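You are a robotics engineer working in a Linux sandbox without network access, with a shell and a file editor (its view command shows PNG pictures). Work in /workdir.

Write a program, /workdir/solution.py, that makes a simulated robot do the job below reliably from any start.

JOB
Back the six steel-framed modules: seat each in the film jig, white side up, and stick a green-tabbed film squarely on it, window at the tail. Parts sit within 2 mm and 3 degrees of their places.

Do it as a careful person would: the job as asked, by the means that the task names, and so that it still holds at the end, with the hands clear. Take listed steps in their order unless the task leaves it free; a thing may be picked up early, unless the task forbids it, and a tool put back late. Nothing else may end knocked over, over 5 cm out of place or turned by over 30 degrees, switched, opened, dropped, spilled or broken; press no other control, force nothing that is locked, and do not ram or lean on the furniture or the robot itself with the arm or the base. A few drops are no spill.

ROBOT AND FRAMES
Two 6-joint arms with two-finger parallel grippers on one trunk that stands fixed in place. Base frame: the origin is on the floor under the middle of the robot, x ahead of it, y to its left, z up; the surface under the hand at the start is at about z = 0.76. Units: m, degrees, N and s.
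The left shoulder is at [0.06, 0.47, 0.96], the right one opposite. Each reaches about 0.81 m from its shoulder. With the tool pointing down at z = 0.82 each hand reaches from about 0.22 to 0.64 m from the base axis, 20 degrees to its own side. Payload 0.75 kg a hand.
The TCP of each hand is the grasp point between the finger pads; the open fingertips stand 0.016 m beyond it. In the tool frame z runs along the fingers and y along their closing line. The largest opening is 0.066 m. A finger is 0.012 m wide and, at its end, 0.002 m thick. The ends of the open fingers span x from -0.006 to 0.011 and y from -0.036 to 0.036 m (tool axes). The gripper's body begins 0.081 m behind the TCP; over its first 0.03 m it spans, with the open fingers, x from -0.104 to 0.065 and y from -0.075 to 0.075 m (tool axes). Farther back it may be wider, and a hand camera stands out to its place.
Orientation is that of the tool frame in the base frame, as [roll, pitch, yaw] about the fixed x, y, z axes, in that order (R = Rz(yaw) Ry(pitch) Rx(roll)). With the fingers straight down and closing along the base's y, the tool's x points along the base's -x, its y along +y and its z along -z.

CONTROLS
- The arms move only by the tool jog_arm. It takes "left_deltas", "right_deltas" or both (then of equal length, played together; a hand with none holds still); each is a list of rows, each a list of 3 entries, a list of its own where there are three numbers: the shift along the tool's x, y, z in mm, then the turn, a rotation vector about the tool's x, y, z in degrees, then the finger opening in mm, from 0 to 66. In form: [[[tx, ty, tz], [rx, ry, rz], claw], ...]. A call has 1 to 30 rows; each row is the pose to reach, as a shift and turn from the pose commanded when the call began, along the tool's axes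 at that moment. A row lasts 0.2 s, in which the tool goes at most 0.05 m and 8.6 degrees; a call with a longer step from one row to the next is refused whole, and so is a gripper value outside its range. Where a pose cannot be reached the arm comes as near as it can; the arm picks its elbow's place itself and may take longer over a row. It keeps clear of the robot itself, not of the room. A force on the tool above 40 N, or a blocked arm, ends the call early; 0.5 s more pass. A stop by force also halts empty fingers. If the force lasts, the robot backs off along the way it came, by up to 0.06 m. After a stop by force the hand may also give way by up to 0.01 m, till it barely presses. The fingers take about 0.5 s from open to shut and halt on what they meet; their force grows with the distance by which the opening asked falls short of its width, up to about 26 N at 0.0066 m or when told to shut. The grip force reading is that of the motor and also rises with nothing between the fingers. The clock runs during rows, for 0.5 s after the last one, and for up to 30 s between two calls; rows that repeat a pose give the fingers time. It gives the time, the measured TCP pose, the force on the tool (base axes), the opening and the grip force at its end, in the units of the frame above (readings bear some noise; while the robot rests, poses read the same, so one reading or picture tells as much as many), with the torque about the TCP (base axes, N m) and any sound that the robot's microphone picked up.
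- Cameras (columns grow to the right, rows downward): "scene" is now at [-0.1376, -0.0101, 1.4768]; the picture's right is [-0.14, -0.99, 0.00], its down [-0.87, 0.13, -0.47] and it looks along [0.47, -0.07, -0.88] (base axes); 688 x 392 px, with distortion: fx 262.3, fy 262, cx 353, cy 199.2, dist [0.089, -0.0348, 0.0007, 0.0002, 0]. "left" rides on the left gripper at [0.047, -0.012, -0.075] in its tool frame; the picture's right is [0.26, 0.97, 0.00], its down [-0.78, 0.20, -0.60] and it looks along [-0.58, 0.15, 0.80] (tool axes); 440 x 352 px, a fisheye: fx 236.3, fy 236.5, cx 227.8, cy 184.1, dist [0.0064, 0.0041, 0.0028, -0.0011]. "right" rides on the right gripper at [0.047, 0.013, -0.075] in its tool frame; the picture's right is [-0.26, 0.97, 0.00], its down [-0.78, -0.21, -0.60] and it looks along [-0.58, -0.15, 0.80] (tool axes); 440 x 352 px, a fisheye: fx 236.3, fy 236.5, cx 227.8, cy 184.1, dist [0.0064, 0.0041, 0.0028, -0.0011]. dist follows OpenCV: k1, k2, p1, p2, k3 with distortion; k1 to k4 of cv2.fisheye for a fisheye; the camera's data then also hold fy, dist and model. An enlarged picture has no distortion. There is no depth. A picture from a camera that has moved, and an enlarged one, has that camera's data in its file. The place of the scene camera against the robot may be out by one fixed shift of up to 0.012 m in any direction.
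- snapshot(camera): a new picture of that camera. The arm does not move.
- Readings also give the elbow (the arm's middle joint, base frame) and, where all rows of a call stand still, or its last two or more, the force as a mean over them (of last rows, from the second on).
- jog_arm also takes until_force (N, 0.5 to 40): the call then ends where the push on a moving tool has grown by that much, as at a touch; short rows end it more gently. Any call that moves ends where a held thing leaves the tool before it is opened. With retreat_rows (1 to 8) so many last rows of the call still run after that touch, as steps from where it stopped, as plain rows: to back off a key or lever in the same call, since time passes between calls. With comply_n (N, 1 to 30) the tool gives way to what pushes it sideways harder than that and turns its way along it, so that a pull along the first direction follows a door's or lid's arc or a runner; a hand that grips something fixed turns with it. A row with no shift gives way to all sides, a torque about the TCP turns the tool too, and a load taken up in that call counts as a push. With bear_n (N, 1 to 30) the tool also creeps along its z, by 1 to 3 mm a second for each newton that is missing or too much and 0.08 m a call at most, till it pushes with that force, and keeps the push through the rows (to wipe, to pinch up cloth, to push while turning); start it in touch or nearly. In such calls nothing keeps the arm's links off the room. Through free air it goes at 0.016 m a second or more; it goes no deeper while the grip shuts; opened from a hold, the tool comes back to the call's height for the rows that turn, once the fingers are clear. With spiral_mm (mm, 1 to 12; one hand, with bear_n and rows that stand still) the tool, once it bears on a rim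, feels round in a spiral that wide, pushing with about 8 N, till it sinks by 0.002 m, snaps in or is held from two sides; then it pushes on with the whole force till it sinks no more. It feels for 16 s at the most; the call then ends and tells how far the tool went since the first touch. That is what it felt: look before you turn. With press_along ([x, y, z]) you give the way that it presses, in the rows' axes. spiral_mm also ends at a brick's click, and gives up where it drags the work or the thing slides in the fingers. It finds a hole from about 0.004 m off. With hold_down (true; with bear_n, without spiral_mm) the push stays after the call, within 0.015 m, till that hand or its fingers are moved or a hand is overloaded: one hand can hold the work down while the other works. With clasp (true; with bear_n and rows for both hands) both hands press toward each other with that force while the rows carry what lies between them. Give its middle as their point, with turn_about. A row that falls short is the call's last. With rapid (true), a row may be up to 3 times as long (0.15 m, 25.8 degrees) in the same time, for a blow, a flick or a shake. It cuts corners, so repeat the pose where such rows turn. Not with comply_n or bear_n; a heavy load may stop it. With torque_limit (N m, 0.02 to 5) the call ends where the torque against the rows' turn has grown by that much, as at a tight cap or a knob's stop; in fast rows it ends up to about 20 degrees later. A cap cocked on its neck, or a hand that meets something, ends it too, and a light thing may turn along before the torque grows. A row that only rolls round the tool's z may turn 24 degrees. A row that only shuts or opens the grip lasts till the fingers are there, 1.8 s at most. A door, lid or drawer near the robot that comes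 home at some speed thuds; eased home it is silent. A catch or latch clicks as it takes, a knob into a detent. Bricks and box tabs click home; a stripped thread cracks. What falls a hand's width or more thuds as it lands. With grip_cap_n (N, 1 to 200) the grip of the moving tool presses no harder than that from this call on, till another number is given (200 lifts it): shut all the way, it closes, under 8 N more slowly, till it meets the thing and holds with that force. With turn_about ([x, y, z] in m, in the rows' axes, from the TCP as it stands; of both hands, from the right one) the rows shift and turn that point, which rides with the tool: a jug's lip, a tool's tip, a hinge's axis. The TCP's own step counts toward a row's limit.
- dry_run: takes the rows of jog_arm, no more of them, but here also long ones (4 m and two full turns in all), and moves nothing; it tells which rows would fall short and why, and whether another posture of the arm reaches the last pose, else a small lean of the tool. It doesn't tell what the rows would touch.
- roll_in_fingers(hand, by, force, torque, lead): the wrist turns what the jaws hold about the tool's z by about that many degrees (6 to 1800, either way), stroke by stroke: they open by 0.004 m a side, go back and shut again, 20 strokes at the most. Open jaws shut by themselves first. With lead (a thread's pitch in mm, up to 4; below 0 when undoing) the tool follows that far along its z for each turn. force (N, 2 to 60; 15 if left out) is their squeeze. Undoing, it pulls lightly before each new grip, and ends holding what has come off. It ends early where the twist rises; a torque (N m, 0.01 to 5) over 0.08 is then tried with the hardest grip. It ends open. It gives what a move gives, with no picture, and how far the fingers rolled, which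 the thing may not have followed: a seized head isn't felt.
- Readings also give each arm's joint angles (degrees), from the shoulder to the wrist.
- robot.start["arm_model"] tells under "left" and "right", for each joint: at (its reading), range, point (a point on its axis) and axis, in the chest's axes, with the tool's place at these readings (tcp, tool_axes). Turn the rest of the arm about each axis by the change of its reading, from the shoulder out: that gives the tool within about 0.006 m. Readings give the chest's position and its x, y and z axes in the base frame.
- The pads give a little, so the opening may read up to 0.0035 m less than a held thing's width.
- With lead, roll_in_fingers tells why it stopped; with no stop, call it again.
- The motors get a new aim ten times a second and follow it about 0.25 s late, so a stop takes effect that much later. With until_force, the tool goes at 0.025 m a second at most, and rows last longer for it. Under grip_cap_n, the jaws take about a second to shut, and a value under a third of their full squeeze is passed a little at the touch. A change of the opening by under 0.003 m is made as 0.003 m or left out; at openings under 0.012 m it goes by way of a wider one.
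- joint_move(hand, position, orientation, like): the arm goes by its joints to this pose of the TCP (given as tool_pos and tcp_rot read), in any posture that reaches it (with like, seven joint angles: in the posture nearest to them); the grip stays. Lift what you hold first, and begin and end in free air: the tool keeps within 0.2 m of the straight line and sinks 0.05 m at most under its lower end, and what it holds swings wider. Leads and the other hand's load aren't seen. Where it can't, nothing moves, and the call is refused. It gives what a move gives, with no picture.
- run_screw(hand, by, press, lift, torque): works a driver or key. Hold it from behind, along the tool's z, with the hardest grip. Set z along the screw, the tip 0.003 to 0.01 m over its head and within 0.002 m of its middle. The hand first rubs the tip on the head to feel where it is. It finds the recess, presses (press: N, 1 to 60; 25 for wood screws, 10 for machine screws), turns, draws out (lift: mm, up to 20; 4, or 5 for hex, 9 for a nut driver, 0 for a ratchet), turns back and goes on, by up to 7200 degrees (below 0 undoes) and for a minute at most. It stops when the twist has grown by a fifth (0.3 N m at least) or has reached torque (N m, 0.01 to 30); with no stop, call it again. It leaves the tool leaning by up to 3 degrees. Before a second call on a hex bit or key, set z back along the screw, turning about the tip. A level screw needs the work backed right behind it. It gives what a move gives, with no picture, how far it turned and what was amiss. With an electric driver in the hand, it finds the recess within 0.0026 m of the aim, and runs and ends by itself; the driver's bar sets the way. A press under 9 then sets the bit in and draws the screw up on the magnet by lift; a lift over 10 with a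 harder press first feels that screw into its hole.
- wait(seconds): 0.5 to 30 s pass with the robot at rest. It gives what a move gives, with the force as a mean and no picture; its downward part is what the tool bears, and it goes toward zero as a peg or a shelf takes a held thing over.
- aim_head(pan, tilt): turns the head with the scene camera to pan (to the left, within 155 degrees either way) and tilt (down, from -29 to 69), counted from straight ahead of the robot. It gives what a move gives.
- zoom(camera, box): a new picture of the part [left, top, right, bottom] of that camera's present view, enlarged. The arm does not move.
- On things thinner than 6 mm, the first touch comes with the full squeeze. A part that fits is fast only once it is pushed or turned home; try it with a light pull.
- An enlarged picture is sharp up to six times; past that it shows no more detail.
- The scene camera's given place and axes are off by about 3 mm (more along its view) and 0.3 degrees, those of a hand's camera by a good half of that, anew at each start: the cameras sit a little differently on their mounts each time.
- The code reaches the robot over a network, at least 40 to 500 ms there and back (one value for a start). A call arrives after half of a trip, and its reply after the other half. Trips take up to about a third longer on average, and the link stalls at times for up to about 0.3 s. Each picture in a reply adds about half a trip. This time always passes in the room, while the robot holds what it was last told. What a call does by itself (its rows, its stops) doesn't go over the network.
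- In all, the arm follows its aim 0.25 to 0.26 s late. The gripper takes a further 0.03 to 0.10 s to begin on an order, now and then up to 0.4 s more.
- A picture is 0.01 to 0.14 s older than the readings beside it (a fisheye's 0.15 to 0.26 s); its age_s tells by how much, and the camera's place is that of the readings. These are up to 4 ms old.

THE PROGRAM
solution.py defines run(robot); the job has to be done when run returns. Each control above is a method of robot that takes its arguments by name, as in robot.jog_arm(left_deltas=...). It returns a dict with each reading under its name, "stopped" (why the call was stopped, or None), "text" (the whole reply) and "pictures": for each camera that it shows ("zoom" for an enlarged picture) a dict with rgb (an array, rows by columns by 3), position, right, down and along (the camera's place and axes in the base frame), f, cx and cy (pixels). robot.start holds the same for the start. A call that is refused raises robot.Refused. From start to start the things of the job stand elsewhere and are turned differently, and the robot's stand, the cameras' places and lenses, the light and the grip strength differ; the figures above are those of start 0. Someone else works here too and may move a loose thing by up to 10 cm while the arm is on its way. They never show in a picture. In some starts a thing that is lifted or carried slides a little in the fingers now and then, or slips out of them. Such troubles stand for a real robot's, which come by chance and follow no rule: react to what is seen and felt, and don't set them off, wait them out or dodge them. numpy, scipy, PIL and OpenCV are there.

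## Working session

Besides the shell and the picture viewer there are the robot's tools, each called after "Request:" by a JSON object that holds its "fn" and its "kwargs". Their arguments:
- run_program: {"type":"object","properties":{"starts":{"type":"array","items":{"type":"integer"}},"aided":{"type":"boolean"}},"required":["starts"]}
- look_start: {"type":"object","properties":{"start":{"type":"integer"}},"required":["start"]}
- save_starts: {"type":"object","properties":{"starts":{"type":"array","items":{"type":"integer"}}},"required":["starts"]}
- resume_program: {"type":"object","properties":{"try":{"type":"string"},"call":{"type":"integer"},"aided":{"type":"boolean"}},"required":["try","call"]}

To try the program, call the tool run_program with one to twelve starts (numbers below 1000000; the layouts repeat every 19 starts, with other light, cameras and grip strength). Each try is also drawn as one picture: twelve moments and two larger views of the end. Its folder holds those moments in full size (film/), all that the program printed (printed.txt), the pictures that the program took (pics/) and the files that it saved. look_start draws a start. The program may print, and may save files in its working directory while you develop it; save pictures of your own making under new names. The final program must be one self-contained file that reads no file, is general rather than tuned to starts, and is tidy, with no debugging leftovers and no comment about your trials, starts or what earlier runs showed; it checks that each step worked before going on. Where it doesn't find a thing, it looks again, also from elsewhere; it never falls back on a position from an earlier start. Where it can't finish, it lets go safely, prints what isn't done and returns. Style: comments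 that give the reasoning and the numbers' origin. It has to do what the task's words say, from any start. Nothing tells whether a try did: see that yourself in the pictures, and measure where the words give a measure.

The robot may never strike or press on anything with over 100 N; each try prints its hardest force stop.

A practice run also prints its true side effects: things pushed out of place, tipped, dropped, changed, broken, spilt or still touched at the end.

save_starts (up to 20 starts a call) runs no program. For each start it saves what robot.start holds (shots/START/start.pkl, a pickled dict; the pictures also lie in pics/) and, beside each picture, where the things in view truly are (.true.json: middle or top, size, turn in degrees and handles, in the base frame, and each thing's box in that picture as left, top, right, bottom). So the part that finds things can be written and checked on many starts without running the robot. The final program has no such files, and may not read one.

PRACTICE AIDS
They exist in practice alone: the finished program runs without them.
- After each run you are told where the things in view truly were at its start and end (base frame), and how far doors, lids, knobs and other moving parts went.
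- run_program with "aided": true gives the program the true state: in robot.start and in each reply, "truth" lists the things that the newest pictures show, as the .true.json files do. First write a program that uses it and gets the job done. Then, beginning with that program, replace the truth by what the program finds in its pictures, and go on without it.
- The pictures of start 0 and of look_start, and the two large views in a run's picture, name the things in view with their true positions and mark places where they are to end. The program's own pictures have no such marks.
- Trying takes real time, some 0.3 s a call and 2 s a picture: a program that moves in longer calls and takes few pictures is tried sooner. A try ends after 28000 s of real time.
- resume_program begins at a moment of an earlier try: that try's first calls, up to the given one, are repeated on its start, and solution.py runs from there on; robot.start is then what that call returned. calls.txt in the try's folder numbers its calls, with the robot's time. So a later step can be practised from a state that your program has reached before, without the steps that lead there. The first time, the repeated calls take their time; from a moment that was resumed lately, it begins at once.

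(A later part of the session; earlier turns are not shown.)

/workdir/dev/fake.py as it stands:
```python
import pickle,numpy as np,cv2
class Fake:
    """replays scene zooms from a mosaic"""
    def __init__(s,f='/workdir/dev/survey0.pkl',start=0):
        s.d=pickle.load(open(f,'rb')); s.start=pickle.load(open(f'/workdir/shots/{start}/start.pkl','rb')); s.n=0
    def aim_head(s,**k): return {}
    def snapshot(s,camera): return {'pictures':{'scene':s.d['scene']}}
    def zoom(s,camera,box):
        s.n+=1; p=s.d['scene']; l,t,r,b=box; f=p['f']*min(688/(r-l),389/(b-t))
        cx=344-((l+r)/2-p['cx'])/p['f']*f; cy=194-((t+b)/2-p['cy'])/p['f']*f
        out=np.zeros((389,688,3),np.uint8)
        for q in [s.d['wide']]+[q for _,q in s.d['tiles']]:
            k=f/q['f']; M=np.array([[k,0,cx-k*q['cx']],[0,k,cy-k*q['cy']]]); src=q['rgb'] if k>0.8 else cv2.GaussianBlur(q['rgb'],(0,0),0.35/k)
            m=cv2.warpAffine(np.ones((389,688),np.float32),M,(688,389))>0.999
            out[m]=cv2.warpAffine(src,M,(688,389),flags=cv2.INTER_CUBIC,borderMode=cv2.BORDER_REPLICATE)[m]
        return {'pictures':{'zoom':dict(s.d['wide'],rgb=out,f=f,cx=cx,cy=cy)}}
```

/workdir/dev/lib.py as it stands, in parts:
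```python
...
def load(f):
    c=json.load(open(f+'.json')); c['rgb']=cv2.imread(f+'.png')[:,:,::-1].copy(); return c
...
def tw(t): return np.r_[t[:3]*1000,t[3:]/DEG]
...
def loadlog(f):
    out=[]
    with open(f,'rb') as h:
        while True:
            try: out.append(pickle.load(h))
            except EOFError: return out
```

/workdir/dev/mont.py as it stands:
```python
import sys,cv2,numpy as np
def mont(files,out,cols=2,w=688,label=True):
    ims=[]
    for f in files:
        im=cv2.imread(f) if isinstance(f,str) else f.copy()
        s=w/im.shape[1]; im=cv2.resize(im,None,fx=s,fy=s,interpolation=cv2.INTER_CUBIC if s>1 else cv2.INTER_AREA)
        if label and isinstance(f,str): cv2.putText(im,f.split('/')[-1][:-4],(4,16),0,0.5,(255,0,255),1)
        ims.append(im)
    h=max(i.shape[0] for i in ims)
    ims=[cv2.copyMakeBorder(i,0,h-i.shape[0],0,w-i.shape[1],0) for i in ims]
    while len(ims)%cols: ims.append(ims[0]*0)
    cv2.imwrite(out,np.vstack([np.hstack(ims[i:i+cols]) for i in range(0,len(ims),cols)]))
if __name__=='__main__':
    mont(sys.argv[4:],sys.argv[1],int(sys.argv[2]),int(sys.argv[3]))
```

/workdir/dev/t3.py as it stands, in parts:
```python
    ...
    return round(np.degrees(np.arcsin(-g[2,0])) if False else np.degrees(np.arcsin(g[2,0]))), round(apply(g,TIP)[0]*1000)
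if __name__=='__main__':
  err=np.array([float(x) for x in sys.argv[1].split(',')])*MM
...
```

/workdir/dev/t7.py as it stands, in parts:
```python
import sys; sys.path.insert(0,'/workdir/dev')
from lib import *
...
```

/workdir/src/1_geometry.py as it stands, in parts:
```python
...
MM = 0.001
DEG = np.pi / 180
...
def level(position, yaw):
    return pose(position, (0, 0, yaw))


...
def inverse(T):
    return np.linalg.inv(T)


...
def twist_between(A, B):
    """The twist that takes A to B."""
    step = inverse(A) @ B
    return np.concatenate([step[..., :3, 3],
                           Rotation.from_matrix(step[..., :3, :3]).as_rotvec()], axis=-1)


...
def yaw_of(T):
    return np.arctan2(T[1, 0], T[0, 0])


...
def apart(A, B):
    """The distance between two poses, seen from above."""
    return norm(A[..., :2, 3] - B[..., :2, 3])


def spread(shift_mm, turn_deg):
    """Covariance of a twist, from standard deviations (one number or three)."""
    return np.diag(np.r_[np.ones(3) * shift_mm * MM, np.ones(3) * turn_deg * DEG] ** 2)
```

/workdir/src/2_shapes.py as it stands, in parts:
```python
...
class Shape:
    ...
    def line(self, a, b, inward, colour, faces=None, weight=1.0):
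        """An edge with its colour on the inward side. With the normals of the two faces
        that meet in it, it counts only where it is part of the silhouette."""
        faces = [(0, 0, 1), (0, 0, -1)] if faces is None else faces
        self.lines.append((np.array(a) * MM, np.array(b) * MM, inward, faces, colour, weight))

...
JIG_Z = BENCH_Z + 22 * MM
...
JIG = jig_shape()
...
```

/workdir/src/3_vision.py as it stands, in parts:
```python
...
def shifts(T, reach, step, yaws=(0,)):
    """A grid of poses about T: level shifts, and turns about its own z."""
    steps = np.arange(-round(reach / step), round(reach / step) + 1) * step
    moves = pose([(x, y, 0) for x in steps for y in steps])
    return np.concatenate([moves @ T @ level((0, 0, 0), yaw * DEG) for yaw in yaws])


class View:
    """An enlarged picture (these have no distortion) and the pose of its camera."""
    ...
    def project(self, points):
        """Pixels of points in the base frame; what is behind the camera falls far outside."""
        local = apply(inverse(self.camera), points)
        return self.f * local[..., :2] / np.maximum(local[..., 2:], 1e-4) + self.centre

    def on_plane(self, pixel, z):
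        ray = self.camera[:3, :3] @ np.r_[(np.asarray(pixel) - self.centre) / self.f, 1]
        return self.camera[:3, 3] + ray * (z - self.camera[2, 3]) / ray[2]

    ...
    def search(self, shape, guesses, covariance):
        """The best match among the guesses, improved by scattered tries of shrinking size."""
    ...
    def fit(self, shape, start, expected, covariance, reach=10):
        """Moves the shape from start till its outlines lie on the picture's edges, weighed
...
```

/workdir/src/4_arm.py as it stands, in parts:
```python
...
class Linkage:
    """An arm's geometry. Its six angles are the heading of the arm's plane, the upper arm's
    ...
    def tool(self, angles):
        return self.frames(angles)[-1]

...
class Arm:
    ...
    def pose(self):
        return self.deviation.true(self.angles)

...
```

View /workdir/v/a.png

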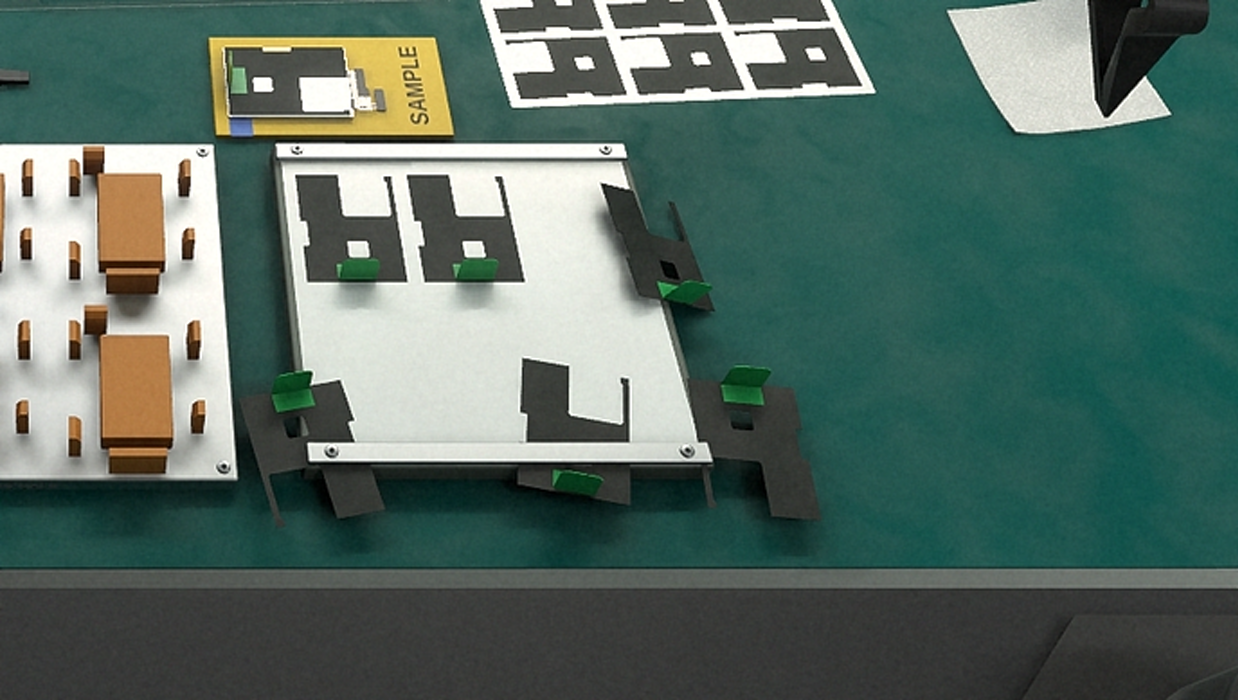

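```bash
cd /workdir; awk '$1>=1083 && $1<=1107' runs/023_start3/log.txt | cut -c1-170; grep -n -E " (109[5-9]|61[4-8])\.[0-9] " runs/023_start3/calls.txt | cut -c1-160; head -3 runs/023_start3/calls.txt | cut -c1-200; tail -3 runs/023_start3/calls.txt | cut -c1-200; cat dev/exp7.py dev/devhead.py
```

```text
1083.0       travel left [ 293.9  456.5 1029.5 -179.2   -1.6 -179.3] [-0.6 -0.2  0.2] q [ -4.5 100.7 106.6  -0.3  84.4  -4.8]
1083.8  pick right film [ 279.8 -250.1  775.2    0.2   -0.1  -11.8] tilt 27 x -35
1089.4       travel right [ 249.5 -225.   841.7 -179.9  -26.8 -101.8] [1.1 1.1 1.7] q [ 58.5  58.1  99.1 -12.4  72.1 -18.2]
1089.4     sight film 0.73 750 m0.62 off [ 0.4 -0.7  0.3  0.   0.2  0. ] now [ 280.  -250.6  775.3    0.2    0.2  -11.8] tip moved [-0.1  0.3 -0.1] o142
1092.0       line   [ 0.5  1.4 -0.2] turn 0.2 F [1.1 2.6 2.2]
1093.3       line   [-0.3  0.7 -1.1] turn 0.2 F [ 3.3  5.6 -3.4]
1093.3     sight film 0.76 700 m0.60 off [-0.  -0.4 -0.2  0.1 -0.1 -0. ] now [ 279.9 -251.   775.1    0.3    0.   -11.8] tip moved [0. 0. 0.] o143
1095.8       line T [-0.1  0.7  0.9] turn 0.5 F [0.8 2.5 3.2]
1097.9       grip 0 0.0 31.6 F [-1.  -2.6  4.6]
1100.0       line T [-0.6 -0.8 -9.8] turn 0.9 F [  2.    1.7 -23.3]
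1101.5       line   [-0.4  0.9 -1. ] turn 0.1 F [-0.4 -0.5 -6.1]
1101.5     held 0.81 494 m0.38 w 0.0 25.6 slip [  0.4   0.4 -14.7   0.7   0.8   0.9] o144
1101.5  put 0 1 [300.8 -30.3 785.    0.    0.    0. ]
1106.1       travel right [ 264.9  -19.6  855.7 -178.8  -27.5  -91.2] [-0.2  0.8 -1.2] q [ 70.5  23.9  34.  -13.5 103.6 -22.3]
1106.1     held 0.05 28 m-0.01 w 0.0 24.8 slip [-3.4  0.5 -3.1  3.7  4.  -2.2] o145
1106.1 TROUBLE <run_path>.Trouble: the film is not in the fingers as it should be
548:548 614.5 s jog_arm
549:549 614.6 s dry_run
550:550 616.4 s jog_arm
551:551 616.5 s dry_run
552:552 618.3 s jog_arm
553:553 618.4 s dry_run
961:961 1095.8 s jog_arm
962:962 1096.1 s dry_run
963:963 1097.9 s jog_arm
964:964 1098.0 s dry_run
1 1.5 s joint_move
2 3.6 s joint_move
3 4.8 s aim_head
1024 1165.1 s dry_run
1025 1170.9 s jog_arm
1026 1171.8 s joint_move
def run(robot):
    L,R=setup(robot)
    robot.aim_head(pan=0,tilt=50); r=robot.snapshot(camera='scene'); p=r['pictures']['scene']
    cam=from_axes(p['position'],[p[a] for a in('right','down','along')])
    c=[t['centre'] for t in r['truth'] if t['name'].startswith('module holder')][0]
    j=np.array([c[0]+0.005,c[1]-0.295,0.78])
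    l=apply(inverse(cam),j); u,v=p['f']*l[:2]/l[2]+(p['cx'],p['cy'])
    out=dict(scene=p,truth=r['truth'],jig=j,tiles=[])
    out['wide']=robot.zoom(camera='scene',box=[130,125,576,290])['pictures']['zoom']
    for dv in(-60,0):
        for du in (-200,-100,0,100):
            b=[u+du-7,v+dv-2,u+du+107,v+dv+62]
            out['tiles'].append((b,robot.zoom(camera='scene',box=[int(x) for x in b])['pictures']['zoom']))
    def plain(x):
        if isinstance(x,(list,tuple)): return [plain(y) for y in x]
        if hasattr(x,'keys'): return {k:plain(x[k]) for k in x.keys()}
        return x
    pickle.dump(plain(out),open('survey.pkl','wb'))

# ---- DEV ONLY
import pickle, time
np.set_printoptions(linewidth=220,precision=2,suppress=True)
def tw(t): return np.r_[t[:3]*1000,t[3:]/DEG]
def pp(T): return np.r_[T[:3,3]*1000,Rotation.from_matrix(T[:3,:3]).as_euler('xyz',degrees=True)]
DEVLOG=[]
def devlog(*a):
    DEVLOG.append(a)
    with open('dev.pkl','ab') as f: pickle.dump(a,f)
def draw(view,items,scale=2):
    im=cv2.resize(np.clip(view.rgb,0,255).astype(np.uint8)[:,:,::-1],None,fx=scale,fy=scale,interpolation=cv2.INTER_CUBIC)
    h=cv2.resize(view.hidden,None,fx=scale,fy=scale,interpolation=cv2.INTER_NEAREST)>0; im[h,0]=np.minimum(im[h,0].astype(int)+40,255)
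    for shape,T in items:
        i,px,n,sp=view._silhouette(shape,T)
        if len(i)==0: continue
        d,ok=view._edges(px,n,shape.colour[i],2.5)
        for u,o,dd in zip(px,ok,d): cv2.circle(im,tuple(np.round((u+.5)*scale-.5).astype(int)),1 if scale>1 else 0,((0,255,0) if abs(dd)<1 else (0,255,255)) if o else (255,0,255),-1)
    return im
_jog0=Arm._jog
def _jog(self,commands,**o):
    q0=self.linkage.angles(self.reading); lags=self.lags.copy()
    ok=_jog0(self,commands,**o); r=self.reply
    devlog('jog',self.side,q0,np.array(commands),self.linkage.angles(self.reading),lags,{k:v for k,v in r.items() if k.startswith(self.side)},r['time_s'],r['stopped'])
    if not ok: print('   STOP',r['stopped'])
    return ok
Arm._jog=_jog
```

```bash
cd /workdir; cat > dev/exp8.py <<'E'
import numpy as np
from scipy.spatial.transform import Rotation as Ro
np.set_printoptions(precision=1,suppress=True)
SIDE='right'; WAY=(0,-1,0); N=6
def run(robot):
    r=robot.start; R=Ro.from_euler('xyz',r[SIDE+'_tcp_rot'],degrees=True).as_matrix(); p0=np.array(r[SIDE+'_tool_pos'])
    d=R.T@np.array(WAY,float)
    robot.zoom(camera=SIDE,box=[100,10,340,250])
    for i in range(N):
        r=robot.jog_arm(**{SIDE+'_deltas':[[(d*4*min(k,5)).tolist(),[0,0,0],0] for k in range(1,8)]})
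        print(i,(np.array(r[SIDE+'_tool_pos'])-p0)*1000,r[SIDE+'_tcp_rot'],r[SIDE+'_force'],r[SIDE+'_wrist_torque'],r[SIDE+'_gripper_width'],r['stopped'])
        robot.zoom(camera=SIDE,box=[100,10,340,250])
    d=R.T@np.array((0,0,1.))
    for i in range(2):
        r=robot.jog_arm(**{SIDE+'_deltas':[[(d*4*min(k,5)).tolist(),[0,0,0],0] for k in range(1,8)]})
        print(i,(np.array(r[SIDE+'_tool_pos'])-p0)*1000,r[SIDE+'_tcp_rot'],r[SIDE+'_force'],r['stopped'])
        robot.zoom(camera=SIDE,box=[100,10,340,250])
E
cp dev/exp8.py solution.py
```

```text
(no output)
```

Request:
{"fn": "resume_program", "kwargs": {"try": "023_start3", "call": 963, "aided": true}}

```text
start 3: the program ran to its end; ended at 1115 s after 17 calls; force stops 2, the hardest at 40 N; side effects: tabbed film is still touched; picture: runs/024_start3/film.png
truly, at the start (base frame, m): steel-framed module middle [0.295, 0.415, 0.779], turned -2.0 degrees; green-tabbed film middle [0.274, -0.124, 0.783], turned -169.0 degrees; steel-framed module middle [0.297, 0.331, 0.779], turned 0.0 degrees; green-tabbed film middle [0.287, -0.258, 0.784], turned -12.0 degrees; steel-framed module middle [0.3, 0.248, 0.779], turned 4.0 degrees; green-tabbed film middle [0.277, -0.345, 0.783], turned 175.0 degrees; steel-framed module middle [0.401, 0.43, 0.779], turned -178.0 degrees; green-tabbed film middle [0.412, -0.159, 0.784], turned 0.0 degrees; steel-framed module middle [0.404, 0.347, 0.779], turned 178.0 degrees; green-tabbed film middle [0.412, -0.222, 0.784], turned 0.0 degrees; steel-framed module middle [0.406, 0.263, 0.779], turned -179.0 degrees; green-tabbed film middle [0.4, -0.33, 0.782], turned 5.0 degrees; tweezer leaf middle [0.532, 0.072, 0.767], turned to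 5.0 degrees (shut 5.0, open 0.0); plastic tweezers middle [0.532, 0.078, 0.762], turned 90.0 degrees; gel pick-up stick middle [0.532, 0.205, 0.822], turned 90.0 degrees; module holder middle [0.351, 0.339, 0.768], turned -88.0 degrees
truly, at the end (base frame, m): steel-framed module middle [0.318, 0.132, 0.784], turned 0.0 degrees; green-tabbed film middle [0.413, 0.137, 0.795], turned 0.0 degrees; steel-framed module middle [0.424, -0.044, 0.784], turned 0.0 degrees; green-tabbed film middle [0.281, -0.378, 0.819], turned -11.0 degrees; steel-framed module middle [0.318, -0.044, 0.784], turned 0.0 degrees; green-tabbed film middle [0.279, -0.383, 0.769], turned 121.0 degrees; steel-framed module middle [0.318, 0.044, 0.784], turned 0.0 degrees; green-tabbed film middle [0.414, -0.039, 0.795], turned 0.0 degrees; steel-framed module middle [0.424, 0.132, 0.784], turned 0.0 degrees; green-tabbed film middle [0.308, 0.05, 0.795], turned 0.0 degrees; steel-framed module middle [0.424, 0.044, 0.784], turned 0.0 degrees; green-tabbed film middle [0.414, 0.049, 0.795], turned 0.0 degrees; module holder middle [0.35, 0.339, 0.768], turned -88.0 degrees; fresh backing film middle [0.546, -0.378, 0.761], turned 93.0 degrees; fresh backing film middle [0.542, -0.306, 0.761], turned 93.0 degrees; fresh backing film middle [0.55, -0.45, 0.761], turned 93.0 degrees
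truly, parts that move: tweezer leaf turns from 5 (shut) to 0 (open) degrees: 5 at the start, 5 to 5 on the way, 5 at the end
0 [-2.2 -8.6 -1. ] [-178.0, -24.4, -95.7] [4.5, 15.5, 1.8] [-0.21, 0.12, -0.16] 0.0 None
1 [ -1.8 -35.6  -1.4] [-178.5, -25.5, -95.9] [3.4, 9.4, 1.5] [-0.19, 0.07, -0.1] 0.0 None
2 [ -1.8 -51.2  -1. ] [-178.2, -24.8, -95.8] [4.2, 13.7, 0.5] [-0.23, 0.09, -0.1] 0.0 None
3 [ -0.9 -77.   -1.6] [-178.5, -25.7, -96.3] [3.6, 8.0, 1.1] [-0.05, 0.03, -0.09] 0.0 None
4 [ -0.9 -99.8  -2.5] [-178.6, -25.8, -96.7] [3.3, 3.5, -0.1] [-0.2, 0.11, -0.13] 0.0 None
5 [  -0.9 -119.7   -2.5] [-178.9, -26.0, -96.6] [4.9, 5.5, 0.3] [-0.19, 0.16, -0.13] 0.0 None
0 [  -1.4 -121.4   15.9] [-178.8, -26.1, -96.3] [1.1, 2.8, -6.1] None
1 [  -3.8 -123.4   35.3] [-179.1, -26.4, -96.2] [-1.1, -0.7, -6.6] None
```

```bash
cd /workdir; cat > dev/t8.py <<'E'
import sys; sys.path.insert(0,'/workdir/dev')
from lib import *
def corr(run,j):
    v=View(load(f'runs/{run}/pics/006_zoom')); rough=level((*j,JIG_Z),0)
    rough=v.search(JIG,shifts(rough,14*MM,2*MM),spread((1,1,0),(0,0,1))); f=v.fit(JIG,rough,rough,spread(15,(.3,.3,3)))
    J=level((*f.pose[:2,3],JIG_Z),yaw_of(f.pose)); return J,J@inverse(f.pose)
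def ortho(v,J,x,y,z,s=4):
    X,Y=np.meshgrid(np.arange(x[1],x[0],-1/s),np.arange(y[1],y[0],-1/s),indexing='ij')
    P=np.stack([X*MM+J[0,3],Y*MM+J[1,3],np.full(X.shape,z)],-1); uv=v.project(P.reshape(-1,3)).reshape(X.shape+(2,)).astype(np.float32)
    im=np.ascontiguousarray(np.clip(cv2.remap(v.rgb,uv,None,cv2.INTER_CUBIC),0,255).astype(np.uint8)[:,:,::-1])
    for a in range(x[0],x[1]+1,10): r=int((x[1]-a)*s); cv2.line(im,(0,r),(8,r),(0,0,255),1); cv2.putText(im,str(a),(10,r+4),0,.35,(0,0,255))
    for a in range(y[0],y[1]+1,20): c=int((y[1]-a)*s); cv2.line(im,(c,0),(c,8),(0,0,255),1); cv2.putText(im,str(a),(c-14,20),0,.35,(0,0,255))
    return im
if __name__=='__main__':
    J,C=corr('023_start3',(.354,.058)); print(J[:3,3])
    v=View(load('runs/023_start3/pics/010_zoom')); v.camera=C@v.camera
    cv2.imwrite('v/a.png',ortho(v,J,(-130,130),(-440,-120),.777,3.5))
    for px in [(276,143),(625,144),(627,157),(279,157),(308,444),(705,442),(711,461),(308,461),(308,466),(711,466),(286,163),(312,440),(618,165),(693,440)]:
        print(px,[((v.on_plane(np.array(px)/1.8-.22,z)-J[:3,3])[:2]*1000).round(1) for z in (.774,.778)])
E
python3 dev/t8.py; ls runs/023_start3/o*see.jpg | tr '\n' ' ' | tail -c 600; awk '$1>=592 && $1<=620' runs/023_start3/log.txt | grep -E "sight|held" | cut -c1-170
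```

```text
[0.35 0.06 0.78]
(276, 143) [array([ 111.1, -173.2]), array([ 107.9, -172.5])]
(625, 144) [array([ 110.6, -374.1]), array([ 107.4, -372.3])]
(627, 157) [array([ 101.1, -373.1]), array([  97.9, -371.4])]
(279, 157) [array([ 100.8, -174. ]), array([  97.6, -173.4])]
(308, 444) [array([ -82. , -173.6]), array([ -84.1, -172.9])]
(705, 442) [array([ -80.8, -372.2]), array([ -83. , -370.5])]
(711, 461) [array([ -91.3, -372.6]), array([ -93.4, -370.8])]
(308, 461) [array([ -91.3, -172.7]), array([ -93.5, -172.1])]
(308, 466) [array([ -94.1, -172.5]), array([ -96.2, -171.8])]
(711, 466) [array([ -94. , -371.9]), array([ -96.1, -370.1])]
(286, 163) [array([  96.5, -177.7]), array([  93.3, -177. ])]
(312, 440) [array([ -79.7, -175.8]), array([ -81.9, -175.1])]
(618, 165) [array([  95.2, -366.7]), array([  92.1, -365. ])]
(693, 440) [array([ -79.7, -366.5]), array([ -81.8, -364.8])]
start3/o103_see.jpg runs/023_start3/o107_see.jpg runs/023_start3/o108_see.jpg runs/023_start3/o109_see.jpg runs/023_start3/o113_see.jpg runs/023_start3/o114_see.jpg runs/023_start3/o115_see.jpg runs/023_start3/o120_see.jpg runs/023_start3/o123_see.jpg runs/023_start3/o124_see.jpg runs/023_start3/o125_see.jpg runs/023_start3/o129_see.jpg runs/023_start3/o132_see.jpg runs/023_start3/o133_see.jpg runs/023_start3/o134_see.jpg runs/023_start3/o138_see.jpg runs/023_start3/o141_see.jpg runs/023_start3/o142_see.jpg runs/023_start3/o143_see.jpg runs/023_start3/o149_see.jpg runs/023_start3/o150_see.jpg  603.0     sight film 0.75 681 m0.58 off [ 0.6  0.5  0.2 -0.2  0.1 -0.1] now [ 266.5 -116.5  775.1   -0.     0.8 -168.7] tip moved [ 0.2  0.2 -0.1] o084
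 606.4     sight film 0.76 652 m0.55 off [-0.1  0.1 -0.2  0.1 -0.   0. ] now [ 266.7 -116.6  774.9    0.1    0.8 -168.7] tip moved [0. 0. 0.] o085
 619.8     held 0.74 468 m0.42 w 0.0 32.5 slip [ 0.8  0.8 -0.2  0.1  1.8  1.2] 
```

View /workdir/v/a.png

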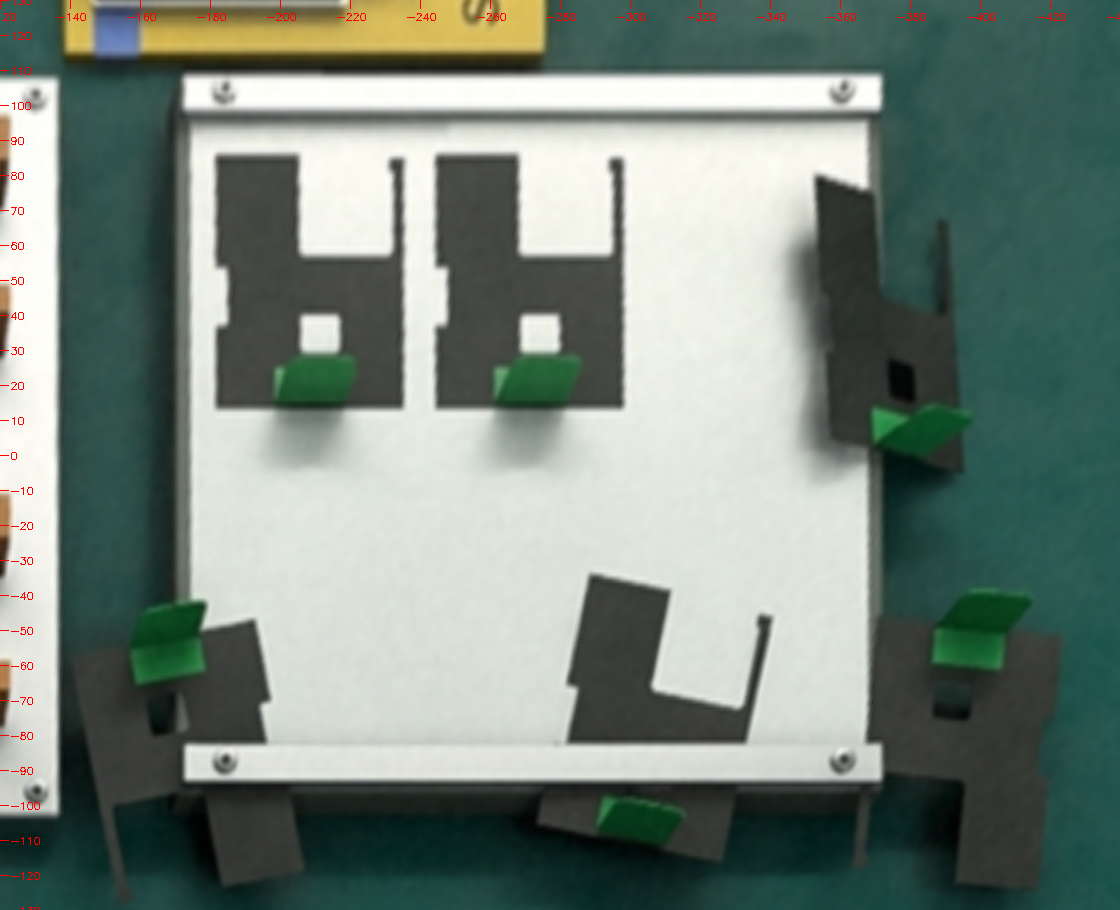

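```bash
cd /workdir; awk '$1>=331 && $1<=351' runs/023_start3/log.txt | cut -c1-150; python3 - <<'E'
import sys; sys.path.insert(0,'/workdir/dev')
from lib import *
L=loadlog('runs/023_start3/jogs.pkl')
for side,q0,c0,cs,q1,held,lags,touch,F,t in L:
    if 331<t<352 or 410<t<422: print('%.1f'%t,side[0],'T' if touch else ' ',len(cs),'dq',((q1-q0)/DEG)[:3],'dc',((cs[-1]-c0)/DEG)[:3],'lag',((cs[-1]-q1)/DEG),'model',(lags[:,1:3]/DEG).T.ravel(),'q',(q1/DEG)[1:3].round())
E
```

```text
 331.8       line   [ 0.4 -0.4 -1.1] turn 0.1 F [ 0.6 -1.1 -6.3]
 331.8     held 0.75 1190 m0.85 w 53.8 28.4 slip [ 0.  -0.1  0.1  0.2  0.4 -0.1] 
 331.8  put 3 0 [406.8 -30.3 785.    0.    0.    0. ]
 344.7       travel left [406.5 -30.3 828.5 179.7 -20.4   0.3] [-1.9  0.8 -2. ] q [-61.4  21.7  32.6  19.2  68.6 114.3]
 344.7     held 0.61 981 m0.79 w 53.8 28.3 slip [ 0.3 -0.2  2.9  0.7 -3.4 -0.2] o052
 344.7     jig True 0.81 498 tip moved [-0.8  1.1  0.2] [ 0.2  0.1 -0.1] o053
 347.1       line   [-0.7  0.1 -2.3] turn 0.2 F [-2.3  4.5  2. ]
 348.4       line   [ 0.1 -0.3  4.5] turn 0.3 F [ 1.1 -4.1 -4.9]
 349.7       line   [-1.3  1.1 -4.7] turn 0.4 F [-4.9  9.9  2.8]
 351.0       line   [ 0.6 -1.8  8.4] turn 0.7 F [  9.2 -16.7  -3.5]
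 351.0 TROUBLE <run_path>.Trouble: the left hand does not get to its place
331.8 l   4 dq [-0.06  1.68 -0.45] dc [ 0.    1.79 -0.4 ] lag [ 0.04  1.88 -0.52 -0.1   0.44 -0.06] model [ 0.22  2.34 -0.75  0.01] q [52. 93.]
344.7 l   56 dq [-54.85 -30.28 -60.71] dc [-54.91 -31.96 -60.66] lag [-0.06  0.19 -0.41  0.07 -0.06 -0.23] model [ 0.22  2.42 -0.69  0.01] q [22. 33.]
347.1 l   6 dq [ 1.11 -3.14 -1.47] dc [ 1.3  -3.17 -2.33] lag [ 0.2   0.4  -0.78 -0.22 -0.01  0.09] model [ 0.21  2.42 -0.69 -0.1 ] q [18. 31.]
348.4 l   3 dq [ 0.13  0.51 -0.32] dc [ 0.07  2.79 -0.08] lag [ 0.14  2.68 -0.55  0.11 -0.05  0.02] model [ 0.26  2.42 -0.72 -0.1 ] q [19. 30.]
349.7 l   3 dq [-0.11 -0.63  0.54] dc [-0.31 -2.76  0.68] lag [-0.06  0.55 -0.41  0.02  0.13  0.13] model [ 0.26  2.35 -0.67 -0.1 ] q [18. 31.]
351.0 l   3 dq [ 0.02  1.05 -0.36] dc [ 0.25  2.67 -0.58] lag [ 0.17  2.17 -0.63  0.09  0.12  0.09] model [ 0.33  2.35 -0.67 -0.17] q [19. 30.]
410.7 r   13 dq [-14.09   7.54  11.99] dc [-14.52   7.57  13.3 ] lag [-0.2   2.52  0.6   0.31 -0.76 -0.53] model [ 0.37  1.87 -0.98 -0.18] q [29. 45.]
412.7 r   5 dq [ 0.24 -2.14  1.68] dc [ 0.51 -4.54  0.06] lag [ 0.11  0.4  -0.37 -0.21 -0.29  0.4 ] model [ 0.37  1.96 -0.98  0.01] q [26. 46.]
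414.1 r   3 dq [-0.02  0.   -1.14] dc [ 0.    0.   -1.64] lag [ 0.13  0.39 -0.86 -0.14 -0.13  0.12] model [ 0.38  1.96 -0.98 -0.08] q [26. 45.]
415.7 r   3 dq [-0.11  0.51  1.26] dc [-0.5   1.97  1.2 ] lag [-0.19  2.14 -0.27  0.1   0.04 -0.02] model [ 0.38  1.96 -0.95 -0.08] q [27. 45.]
417.0 r   3 dq [ 0.01 -0.31 -0.86] dc [-0.04 -1.83 -0.87] lag [-0.24  0.62 -0.29 -0.2  -0.39  0.15] model [ 0.38  1.95 -0.95 -0.13] q [26. 44.]
419.0 r T 6 dq [-0.1  -0.29  0.76] dc [-0.05 -0.81  1.15] lag [-0.19  0.1   0.11 -0.2  -0.41  0.19] model [ 0.44  1.95 -0.78 -0.13] q [26. 45.]
420.9 r   5 dq [ 0.05 -0.6   0.01] dc [0. 0. 0.] lag [-0.24  0.7   0.1   0.16 -0.34 -0.32] model [ 0.44  1.95 -0.78 -0.13] q [25. 45.]
```

```bash
cd /workdir; cat > dev/t9.py <<'E'
import sys; sys.path.insert(0,'/workdir/dev')
from lib import *
L=loadlog(f'runs/{sys.argv[1]}/jogs.pkl'); st=pickle.load(open('shots/0/start.pkl','rb'))
for S in('left','right'):
    K=Linkage(st,S); R=[r for r in L if r[0]==S]; rows=[]
    for a,b in zip(R,R[1:]):
        side,q0,c0,cs,q1,held,lags,touch,F,t=a
        if np.abs(b[2]-cs[-1]).max()>1e-6: continue
        creep=(b[1]-q1)/DEG; reach=apart(K.tool(q1),pose(K.shoulder))
        rows.append((len(cs),touch,(q1-q0)/DEG,(cs[-1]-q1)/DEG,creep,reach,(c0-q0)/DEG,(cs[-1]-c0)/DEG))
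    cr=np.array([r[4] for r in rows if np.abs(r[4]).max()>1e-9 ]); n=np.array([r[0] for r in rows if np.abs(r[4]).max()>1e-9])
    print(S,'creep after travel',cr[n>9].std(0),'after line',cr[n<=9].std(0),len(cr))
    for j in range(6):
        for sg in(-1,1):
            out=[]
            for name,sel in(('small',lambda r:r[0]==3),('line',lambda r:3<r[0]<=9),('travel',lambda r:r[0]>9)):
                x=np.array([(r[3][j],r[5]) for r in rows if sel(r) and not r[1] and r[2][j]*sg>0.08 and r[7][j]*sg>0])
                if len(x)>2: out.append('%s n%d %.2f±%.2f'%(name,len(x),x[:,0].mean(),x[:,0].std())+(' slope %.2f res %.2f'%(np.polyfit(x[:,1],x[:,0],1)[0],np.std(x[:,0]-np.polyval(np.polyfit(x[:,1],x[:,0],1),x[:,1]))) if j in(1,2) else ''))
            print('  j',j,sg,' | '.join(out))
E
python3 dev/t9.py 023_start3
```

```text
left creep after travel [0.07 0.06 0.11 0.04 0.07 0.08] after line [0.05 0.05 0.1  0.04 0.07 0.06] 71
  j 0 -1 small n13 -0.12±0.06 | line n11 -0.14±0.08 | travel n16 -0.14±0.07
  j 0 1 small n17 0.10±0.09 | line n11 0.14±0.08 | travel n11 0.09±0.13
  j 1 -1 small n16 0.33±0.15 slope 0.77 res 0.14 | line n27 0.30±0.17 slope 0.58 res 0.16 | travel n17 0.29±0.16 slope 0.61 res 0.15
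  j 1 1 small n23 1.96±0.42 slope 2.88 res 0.19 | line n29 1.89±0.40 slope 2.70 res 0.30 | travel n10 1.49±0.59 slope 4.50 res 0.43
  j 2 -1 small n26 -0.71±0.25 slope -0.44 res 0.25 | line n33 -0.75±0.25 slope -0.20 res 0.25 | travel n16 -0.77±0.29 slope 1.36 res 0.28
  j 2 1 small n25 -0.05±0.25 slope -0.66 res 0.23 | line n24 -0.05±0.24 slope -0.70 res 0.23 | travel n11 -0.06±0.26 slope -0.21 res 0.26
  j 3 -1 small n19 -0.08±0.15 | line n22 -0.12±0.18 | travel n16 -0.11±0.15
  j 3 1 small n14 0.02±0.12 | line n22 0.07±0.19 | travel n11 0.07±0.10
  j 4 -1 small n25 -0.08±0.27 | line n25 -0.23±0.23 | travel n16 -0.02±0.24
  j 4 1 small n21 0.13±0.25 | line n31 0.23±0.30 | travel n8 0.19±0.17
  j 5 -1 small n8 0.02±0.22 | line n23 -0.22±0.19 | travel n15 -0.11±0.19
  j 5 1 small n11 0.10±0.17 | line n23 0.11±0.20 | travel n12 0.14±0.25
right creep after travel [0.07 0.1  0.19 0.06 0.13 0.11] after line [0.09 0.11 0.19 0.07 0.13 0.13] 49
  j 0 -1 small n12 -0.21±0.09 | line n7 -0.20±0.09 | travel n5 -0.15±0.09
  j 0 1 small n6 0.09±0.12 | line n10 0.10±0.07 | travel n14 0.16±0.08
  j 1 -1 small n11 0.39±0.18 slope 0.88 res 0.15 | line n16 0.38±0.15 slope 0.78 res 0.13 | travel n16 0.32±0.18 slope 0.91 res 0.15
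  j 1 1 small n9 1.93±0.26 slope 3.62 res 0.05 | line n24 1.98±0.45 slope 3.02 res 0.30 | travel n3 1.32±0.92 slope 6.57 res 0.43
  j 2 -1 small n15 -0.83±0.28 slope -0.61 res 0.27 | line n22 -0.76±0.30 slope -0.89 res 0.29 | travel n14 -0.76±0.30 slope -1.33 res 0.28
  j 2 1 small n14 -0.11±0.20 slope -0.16 res 0.20 | line n16 -0.00±0.28 slope -0.47 res 0.28 | travel n5 0.21±0.22 slope 1.85 res 0.11
  j 3 -1 small n11 -0.06±0.14 | line n15 -0.07±0.18 | travel n11 -0.08±0.14
  j 3 1 small n10 0.25±0.14 | line n13 0.23±0.27 | travel n8 0.13±0.12
  j 4 -1 small n10 -0.08±0.21 | line n17 -0.20±0.21 | travel n12 -0.19±0.30
  j 4 1 small n13 0.11±0.24 | line n23 0.23±0.31 | travel n7 0.11±0.17
  j 5 -1 small n9 -0.21±0.19 | line n17 -0.23±0.23 | travel n10 -0.25±0.16
  j 5 1 small n8 0.24±0.21 | line n13 0.10±0.22 | travel n9 0.11±0.19
```

```bash
cd /workdir; cat > dev/t10.py <<'E'
import sys; sys.path.insert(0,'/workdir/dev')
from lib import *
L=loadlog(f'runs/{sys.argv[1]}/jogs.pkl'); st=pickle.load(open('shots/0/start.pkl','rb'))
for S in('left','right'):
    K=Linkage(st,S); R=[r for r in L if r[0]==S]; D=[];G=[]
    for a,b in zip(R,R[1:]):
        side,q0,c0,cs,q1,held,lags,touch,F,t=a
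        if np.abs(b[2]-cs[-1]).max()>1e-6: continue
        if np.abs(b[1]-q1).max()>1e-9:
            A,B=K.tool(q1),K.tool(b[1]); d=tw(twist_between(A,B)); D.append(np.r_[(B-A)[:3,3]*1000,d[3:]])
        if np.abs(cs[-1]-c0).max()<1e-9: A,B=K.tool(q0),K.tool(q1); G.append(np.r_[(B-A)[:3,3]*1000,tw(twist_between(A,B))[3:]])
    D=np.array(D); print(S,D.mean(0),D.std(0)); print(np.array(G)[:8])
E
python3 dev/t10.py 023_start3; cat runs/023_start3/pics/030_zoom.json; grep -v dry_run runs/023_start3/calls.txt | sed -n 30,42p
```

```text
left [ 0.05 -0.17  0.1   0.    0.04 -0.05] [0.32 0.38 0.19 0.03 0.03 0.03]
[[-1.2   0.5  -0.9  -0.13  0.3   0.2 ]
 [ 0.3   0.1   0.1   0.18  0.1   0.1 ]
 [ 0.2  -0.7  -0.1  -0.    0.1  -0.02]
 [ 0.1   0.1   0.   -0.    0.    0.  ]
 [-0.1  -0.   -0.2  -0.19 -0.2   0.5 ]
 [-0.3  -0.1  -0.    0.1   0.2  -0.01]
 [-0.2   0.   -0.1   0.37  0.1   0.2 ]
 [-0.3  -0.   -0.8   0.02 -0.   -0.1 ]]
right [ 0.59  0.21  0.29  0.02 -0.04 -0.03] [0.42 0.41 0.18 0.03 0.03 0.03]
[[ 0.4  -1.   -1.1  -0.22  0.1   0.3 ]
 [-0.4  -1.6  -5.9  -0.62 -0.11  0.3 ]
 [ 0.1  -0.2  -0.2  -0.   -0.    0.  ]
 [-0.2   0.3  -1.8   0.01  0.    0.1 ]
 [-0.9  -0.6  -0.7   0.2  -0.1  -0.01]
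 [-0.1  -0.6  -2.    0.2   0.    0.  ]
 [ 0.5   0.5  -0.1  -0.1   0.   -0.  ]
 [-1.3   0.1  -1.2  -0.2   0.   -0.  ]]
44 61.2 s jog_arm
46 63.4 s jog_arm
48 64.8 s jog_arm
49 65.0 s zoom
51 70.9 s jog_arm
53 76.4 s jog_arm
54 76.5 s zoom
56 78.4 s jog_arm
58 79.7 s jog_arm
59 79.8 s zoom
61 81.4 s jog_arm
63 82.7 s jog_arm
65 84.7 s jog_armcat: runs/023_start3/pics/030_zoom.json: No such file or directory
```

```bash
cd /workdir; cat > dev/t9.py <<'E'
import sys; sys.path.insert(0,'/workdir/dev')
from lib import *
L=loadlog(f'runs/{sys.argv[1]}/jogs.pkl'); st=pickle.load(open('shots/0/start.pkl','rb'))
for S in('left','right'):
    K=Linkage(st,S); R=[r for r in L if r[0]==S]; rows=[]
    for a,b in zip(R,R[1:]):
        side,q0,c0,cs,q1,held,lags,touch,F,t=a
        if np.abs(b[2]-cs[-1]).max()>1e-6 or touch or abs(F[2])>9: continue
        q1=b[1]; reach=apart(K.tool(q1),pose(K.shoulder)); last=cs[-3]-(cs[-5] if len(cs)>4 else c0)
        rows.append(dict(n=len(cs),dq=(q1-q0)/DEG,lag=(cs[-1]-q1)/DEG,reach=reach,q=q1,last=last/DEG,mod=held=='module',t=t))
    for j in (1,2):
        for sg in(-1,1):
            X=[r for r in rows if r['dq'][j]*sg>.15 and r['last'][j]*sg>0]; y=np.array([r['lag'][j] for r in X])
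            out=[]
            for name,f in (('const',lambda r:[1]),('prop',lambda r:[r['reach']]),('reach',lambda r:[1,r['reach']]),('r+mod',lambda r:[1,r['reach'],r['mod']]),('lev',lambda r:[1,np.cos(r['q'][1]),np.cos(r['q'][1]-r['q'][2])]),('lev+r',lambda r:[1,np.cos(r['q'][1]),r['reach']]),('r+n',lambda r:[1,r['reach'],r['n']==3,r['n']>9])):
                A=np.array([f(r) for r in X],float); c=np.linalg.lstsq(A,y,rcond=None)[0]; out.append(f'{name} {c} {np.std(y-A@c):.2f}')
            print(S,j,sg,len(X),' | '.join(out))
            if j==1 and sg==1 and S=='left': print([(round(r['reach'],2),round(r['lag'][1],2),r['n']) for r in sorted(X,key=lambda r:r['reach'])])
E
python3 dev/t9.py 023_start3 | sed 's/np.float64//g'
```

```text
left 1 -1 58 const [0.32] 0.17 | prop [0.67] 0.15 | reach [-0.04  0.75] 0.15 | r+mod [-0.03  0.72  0.01] 0.15 | lev [-0.17  0.11  0.48] 0.15 | lev+r [-0.04  0.04  0.68] 0.15 | r+n [-0.04  0.73  0.03  0.02] 0.15
left 1 1 58 const [1.88] 0.43 | prop [4.02] 0.29 | reach [0.54 2.91] 0.26 | r+mod [0.53 2.9  0.07] 0.25 | lev [0.23 1.47 0.78] 0.24 | lev+r [0.52 1.42 0.87] 0.24 | r+n [ 0.55  2.89  0.   -0.02] 0.26
[((0.24), (1.04), 3), ((0.24), (1.27), 4), ((0.25), (1.05), 28), ((0.27), (1.23), 4), ((0.27), (1.49), 3), ((0.27), (1.58), 3), ((0.27), (1.55), 3), ((0.28), (1.18), 47), ((0.32), (1.27), 3), ((0.32), (1.21), 4), ((0.32), (1.34), 18), ((0.35), (1.52), 4), ((0.35), (1.67), 3), ((0.35), (1.58), 6), ((0.35), (1.88), 4), ((0.36), (1.86), 23), ((0.38), (1.66), 4), ((0.39), (1.47), 29), ((0.42), (1.65), 3), ((0.42), (1.86), 4), ((0.42), (1.78), 6), ((0.46), (1.85), 25), ((0.46), (1.75), 4), ((0.46), (1.62), 3), ((0.46), (1.86), 6), ((0.46), (1.85), 4), ((0.46), (1.84), 6), ((0.46), (2.17), 46), ((0.47), (1.98), 12), ((0.47), (1.89), 6), ((0.48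), (2.09), 4), ((0.49), (2.06), 6), ((0.49), (2.08), 7), ((0.49), (2.3), 6), ((0.49), (2.17), 7), ((0.49), (1.88), 6), ((0.49), (2.01), 3), ((0.5), (1.82), 3), ((0.55), (2.09), 3), ((0.55), (2.28), 4), ((0.55), (2.33), 3), ((0.55), (2.14), 6), ((0.55), (2.38), 3), ((0.55), (2.4), 7), ((0.55), (2.0), 4), ((0.55), (2.38), 6), ((0.55), (1.95), 3), ((0.57), (2.49), 3), ((0.57), (1.84), 6), ((0.62), (2.34), 3), ((0.62), (1.02), 6), ((0.62), (2.21), 3), ((0.62), (2.87), 6), ((0.62), (2.68), 3), ((0.62), (2.56), 6), ((0.62), (2.17), 3), ((0.63), (2.16), 3), ((0.63), (2.44), 3)]
left 2 -1 71 const [-0.7] 0.28 | prop [-1.38] 0.31 | reach [-0.62 -0.16] 0.28 | r+mod [-0.66 -0.15  0.08] 0.28 | lev [-0.33  0.15 -0.56] 0.28 | lev+r [-0.62 -0.81  1.03] 0.28 | r+n [-0.63 -0.16  0.    0.01] 0.28
left 2 1 54 const [-0.04] 0.24 | prop [-0.14] 0.23 | reach [ 0.27 -0.71] 0.22 | r+mod [ 0.25 -0.63 -0.06] 0.22 | lev [ 0.33 -0.27 -0.24] 0.22 | lev+r [ 0.27 -0.07 -0.61] 0.22 | r+n [ 0.26 -0.67 -0.03  0.04] 0.22
right 1 -1 41 const [0.41] 0.17 | prop [0.84] 0.14 | reach [-0.06  0.95] 0.14 | r+mod [-0.04  0.9   0.1 ] 0.14 | lev [-0.07  0.3   0.3 ] 0.15 | lev+r [-0.06  0.1   0.81] 0.14 | r+n [-0.05  0.93  0.03 -0.01] 0.14
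right 1 1 33 const [1.98] 0.45 | prop [4.14] 0.22 | reach [0.26 3.62] 0.21 | r+mod [0.3  3.51 0.08] 0.21 | lev [0.11 1.33 1.08] 0.18 | lev+r [0.4  1.27 1.43] 0.18 | r+n [ 0.22  3.77 -0.18  0.16] 0.19
right 2 -1 47 const [-0.66] 0.32 | prop [-1.3] 0.32 | reach [-0.37 -0.59] 0.31 | r+mod [-0.35 -0.64  0.09] 0.31 | lev [-0.58 -0.38  0.24] 0.32 | lev+r [-0.37  0.17 -0.84] 0.31 | r+n [-0.38 -0.54 -0.08  0.05] 0.31
right 2 1 30 const [0.06] 0.34 | prop [0.13] 0.34 | reach [0.02 0.09] 0.34 | r+mod [ 0.11 -0.17  0.17] 0.34 | lev [-0.34 -0.58  0.99] 0.34 | lev+r [ 0.02  0.2  -0.21] 0.34 | r+n [-0.19  0.53 -0.15  0.43] 0.29
```

```bash
cd /workdir; awk '$1>=606 && $1<=640' runs/023_start3/log.txt | cut -c1-130 | head -50; cat dev/t2.py
```

```text
 606.4       line   [-0.7 -0.7 -0.7] turn 0.2 F [-5.7 11.4  1.6]
 606.4     sight film 0.76 652 m0.55 off [-0.1  0.1 -0.2  0.1 -0.   0. ] now [ 266.7 -116.6  774.9    0.1    0.8 -168.7] tip moved
 608.0       line   [0.3 1.2 3.6] turn 0.2 F [  6.4 -15.1  -4.5]
 609.3       line   [ 1.3 -0.3 -0.7] turn 0.5 F [-3.6 10.4  2. ]
 610.6       line   [ 0.3 -1.2 -0.3] turn 0.4 F [-3.6 10.1  1.1]
 612.0       line   [-1.  -0.3  2.2] turn 0.3 F [ 0.3 -1.7 -6.4]
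 614.5       line T [-1.1  1.  -1.6] turn 0.4 F [ 1.4 -1.2  3.9]
 616.4       grip 0 0.0 31.7 F [-3.   8.6  3.8]
 618.3       line T [-0.9  2.6 -9.8] turn 1.0 F [  2.2  -7.2 -13.1]
 619.8       line   [ -1.4   3.6 -14.7] turn 1.4 F [  4.8 -12.8 -15.7]
 619.8     held 0.74 468 m0.42 w 0.0 32.5 slip [ 0.8  0.8 -0.2  0.1  1.8  1.2] 
 619.8  put 5 1 [406.7 145.7 785.    0.    0.    0. ]
 622.4    STOP stopped in row 9 (left hand): the force on the tool passed its limit at 40 N (the readings are from after the stop)
 622.4 TROUBLE <run_path>.Trouble: stopped in row 9 (left hand): the force on the tool passed its limit at 40 N (the readings are 
 624.2    STOP stopped in row 6 (left hand): the force on the tool passed its limit at 40 N (the readings are from after the stop)
 626.3       grip 66.0 66.1 0.0 F [-2.2  5.3 -0.5]
 628.2       line   [ 3.8 -6.3 21.6] turn 2.5 F [ 3.3 -7.5 -5.5]
 638.2       travel left [ 293.5  456.8 1029.3 -179.4   -1.6 -179.3] [-0.4 -0.4 -0.5] q [ -3.4 101.6 107.4  -1.6  83.2  -3.6]
 639.1      lies film True 0.82 m0.93 [ 1.  -0.8 -0.   0.   0.   0.3]
 639.1      lies module True 0.73 m0.66 [-0.3  0.2 -0.   0.  -0.  -0.1]
 639.1      lies module True 0.74 m0.65 [ 0.2 -0.2 -0.   0.  -0.   0.1]
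 639.1      lies module True 0.84 m0.90 [-0.2 -0.2  0.   0.1 -0.1  0.2]
 639.1      lies module True 0.87 m0.91 [-0.1 -0.1  0.   0.  -0.1  0.2]
 639.1      lies module True 0.85 m0.91 [-0.1  0.1  0.   0.  -0.1  0.2]
 639.1 SURVEY 13 (1, 1, 1, 2, 1, 1) spots [12, 54] cpu 2.2 jig [353.8  57.7 782.    0.    0.    0. ] tall [array([ 638.5, -374.2, 
 639.1       module [301.7 -30.4 783.7   0.9  -0.5   0.3]
 639.1       film [ 260.7  -98.7  773.     1.2    0.5 -166.5]
 639.1       film [ 405.6 -214.4  774.1    0.1   -0.     0.1]
 639.1       film [ 391.2 -316.8  776.4   25.3   -2.2    5. ]
 639.1       film [ 269.4 -336.6  775.4   -1.     0.8  174.7]
 639.1       film [ 279.7 -250.1  775.3    0.2    0.   -11.8]
 639.1  pick left film [ 260.7  -98.7  773.     1.2    0.5 -166.5] tilt -10 x -35
import sys,time; sys.path.insert(0,'/workdir/dev')
from lib import *
from fake import Fake
F=Fake(); O=Overview(F); t=time.time(); print(O.find_jig(),time.time()-t,O.jig[:3,3]*1000,yaw_of(O.jig)/DEG,tw(twist_between(np.eye(4),O.correction)),O.tall)
_fit=View.fit
t=time.time()
parts,views=O.find_parts(lambda k,ps:[apply(p.pose,k.tab) for p in ps if p.kind is k],lambda ps:len(ps)>=12); print(time.time()-t,F.n)
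tr=[x for x in F.d['truth'] if x['name'] in('steel-framed module','green-tabbed film')]
for p in parts:
    c=apply(p.pose,np.array((10,-6,-1.5) if p.kind is MODULE else (0,0,9.3))*MM); x=min(tr,key=lambda x:norm(np.array(x['centre'])-c))
    v=min(views,key=lambda v:norm(v.project(c)-v.size/2)); f=v.fit(p.kind.shape,p.pose,p.pose,spread(1,1),3)
    print(p.kind.name,(c-x['centre'])*1000,round((yaw_of(p.pose)/DEG-x['yaw']+180)%360-180,1),round(tilt_of(p.pose)/DEG,1),x['tilt'],'share',round(f.share,2),'match',v.match(p.kind.shape,p.pose[None]))
mont([draw(v,[(p.kind.shape,p.pose) for p in parts]) for v in views],'/workdir/v/a.png',2,900)
```

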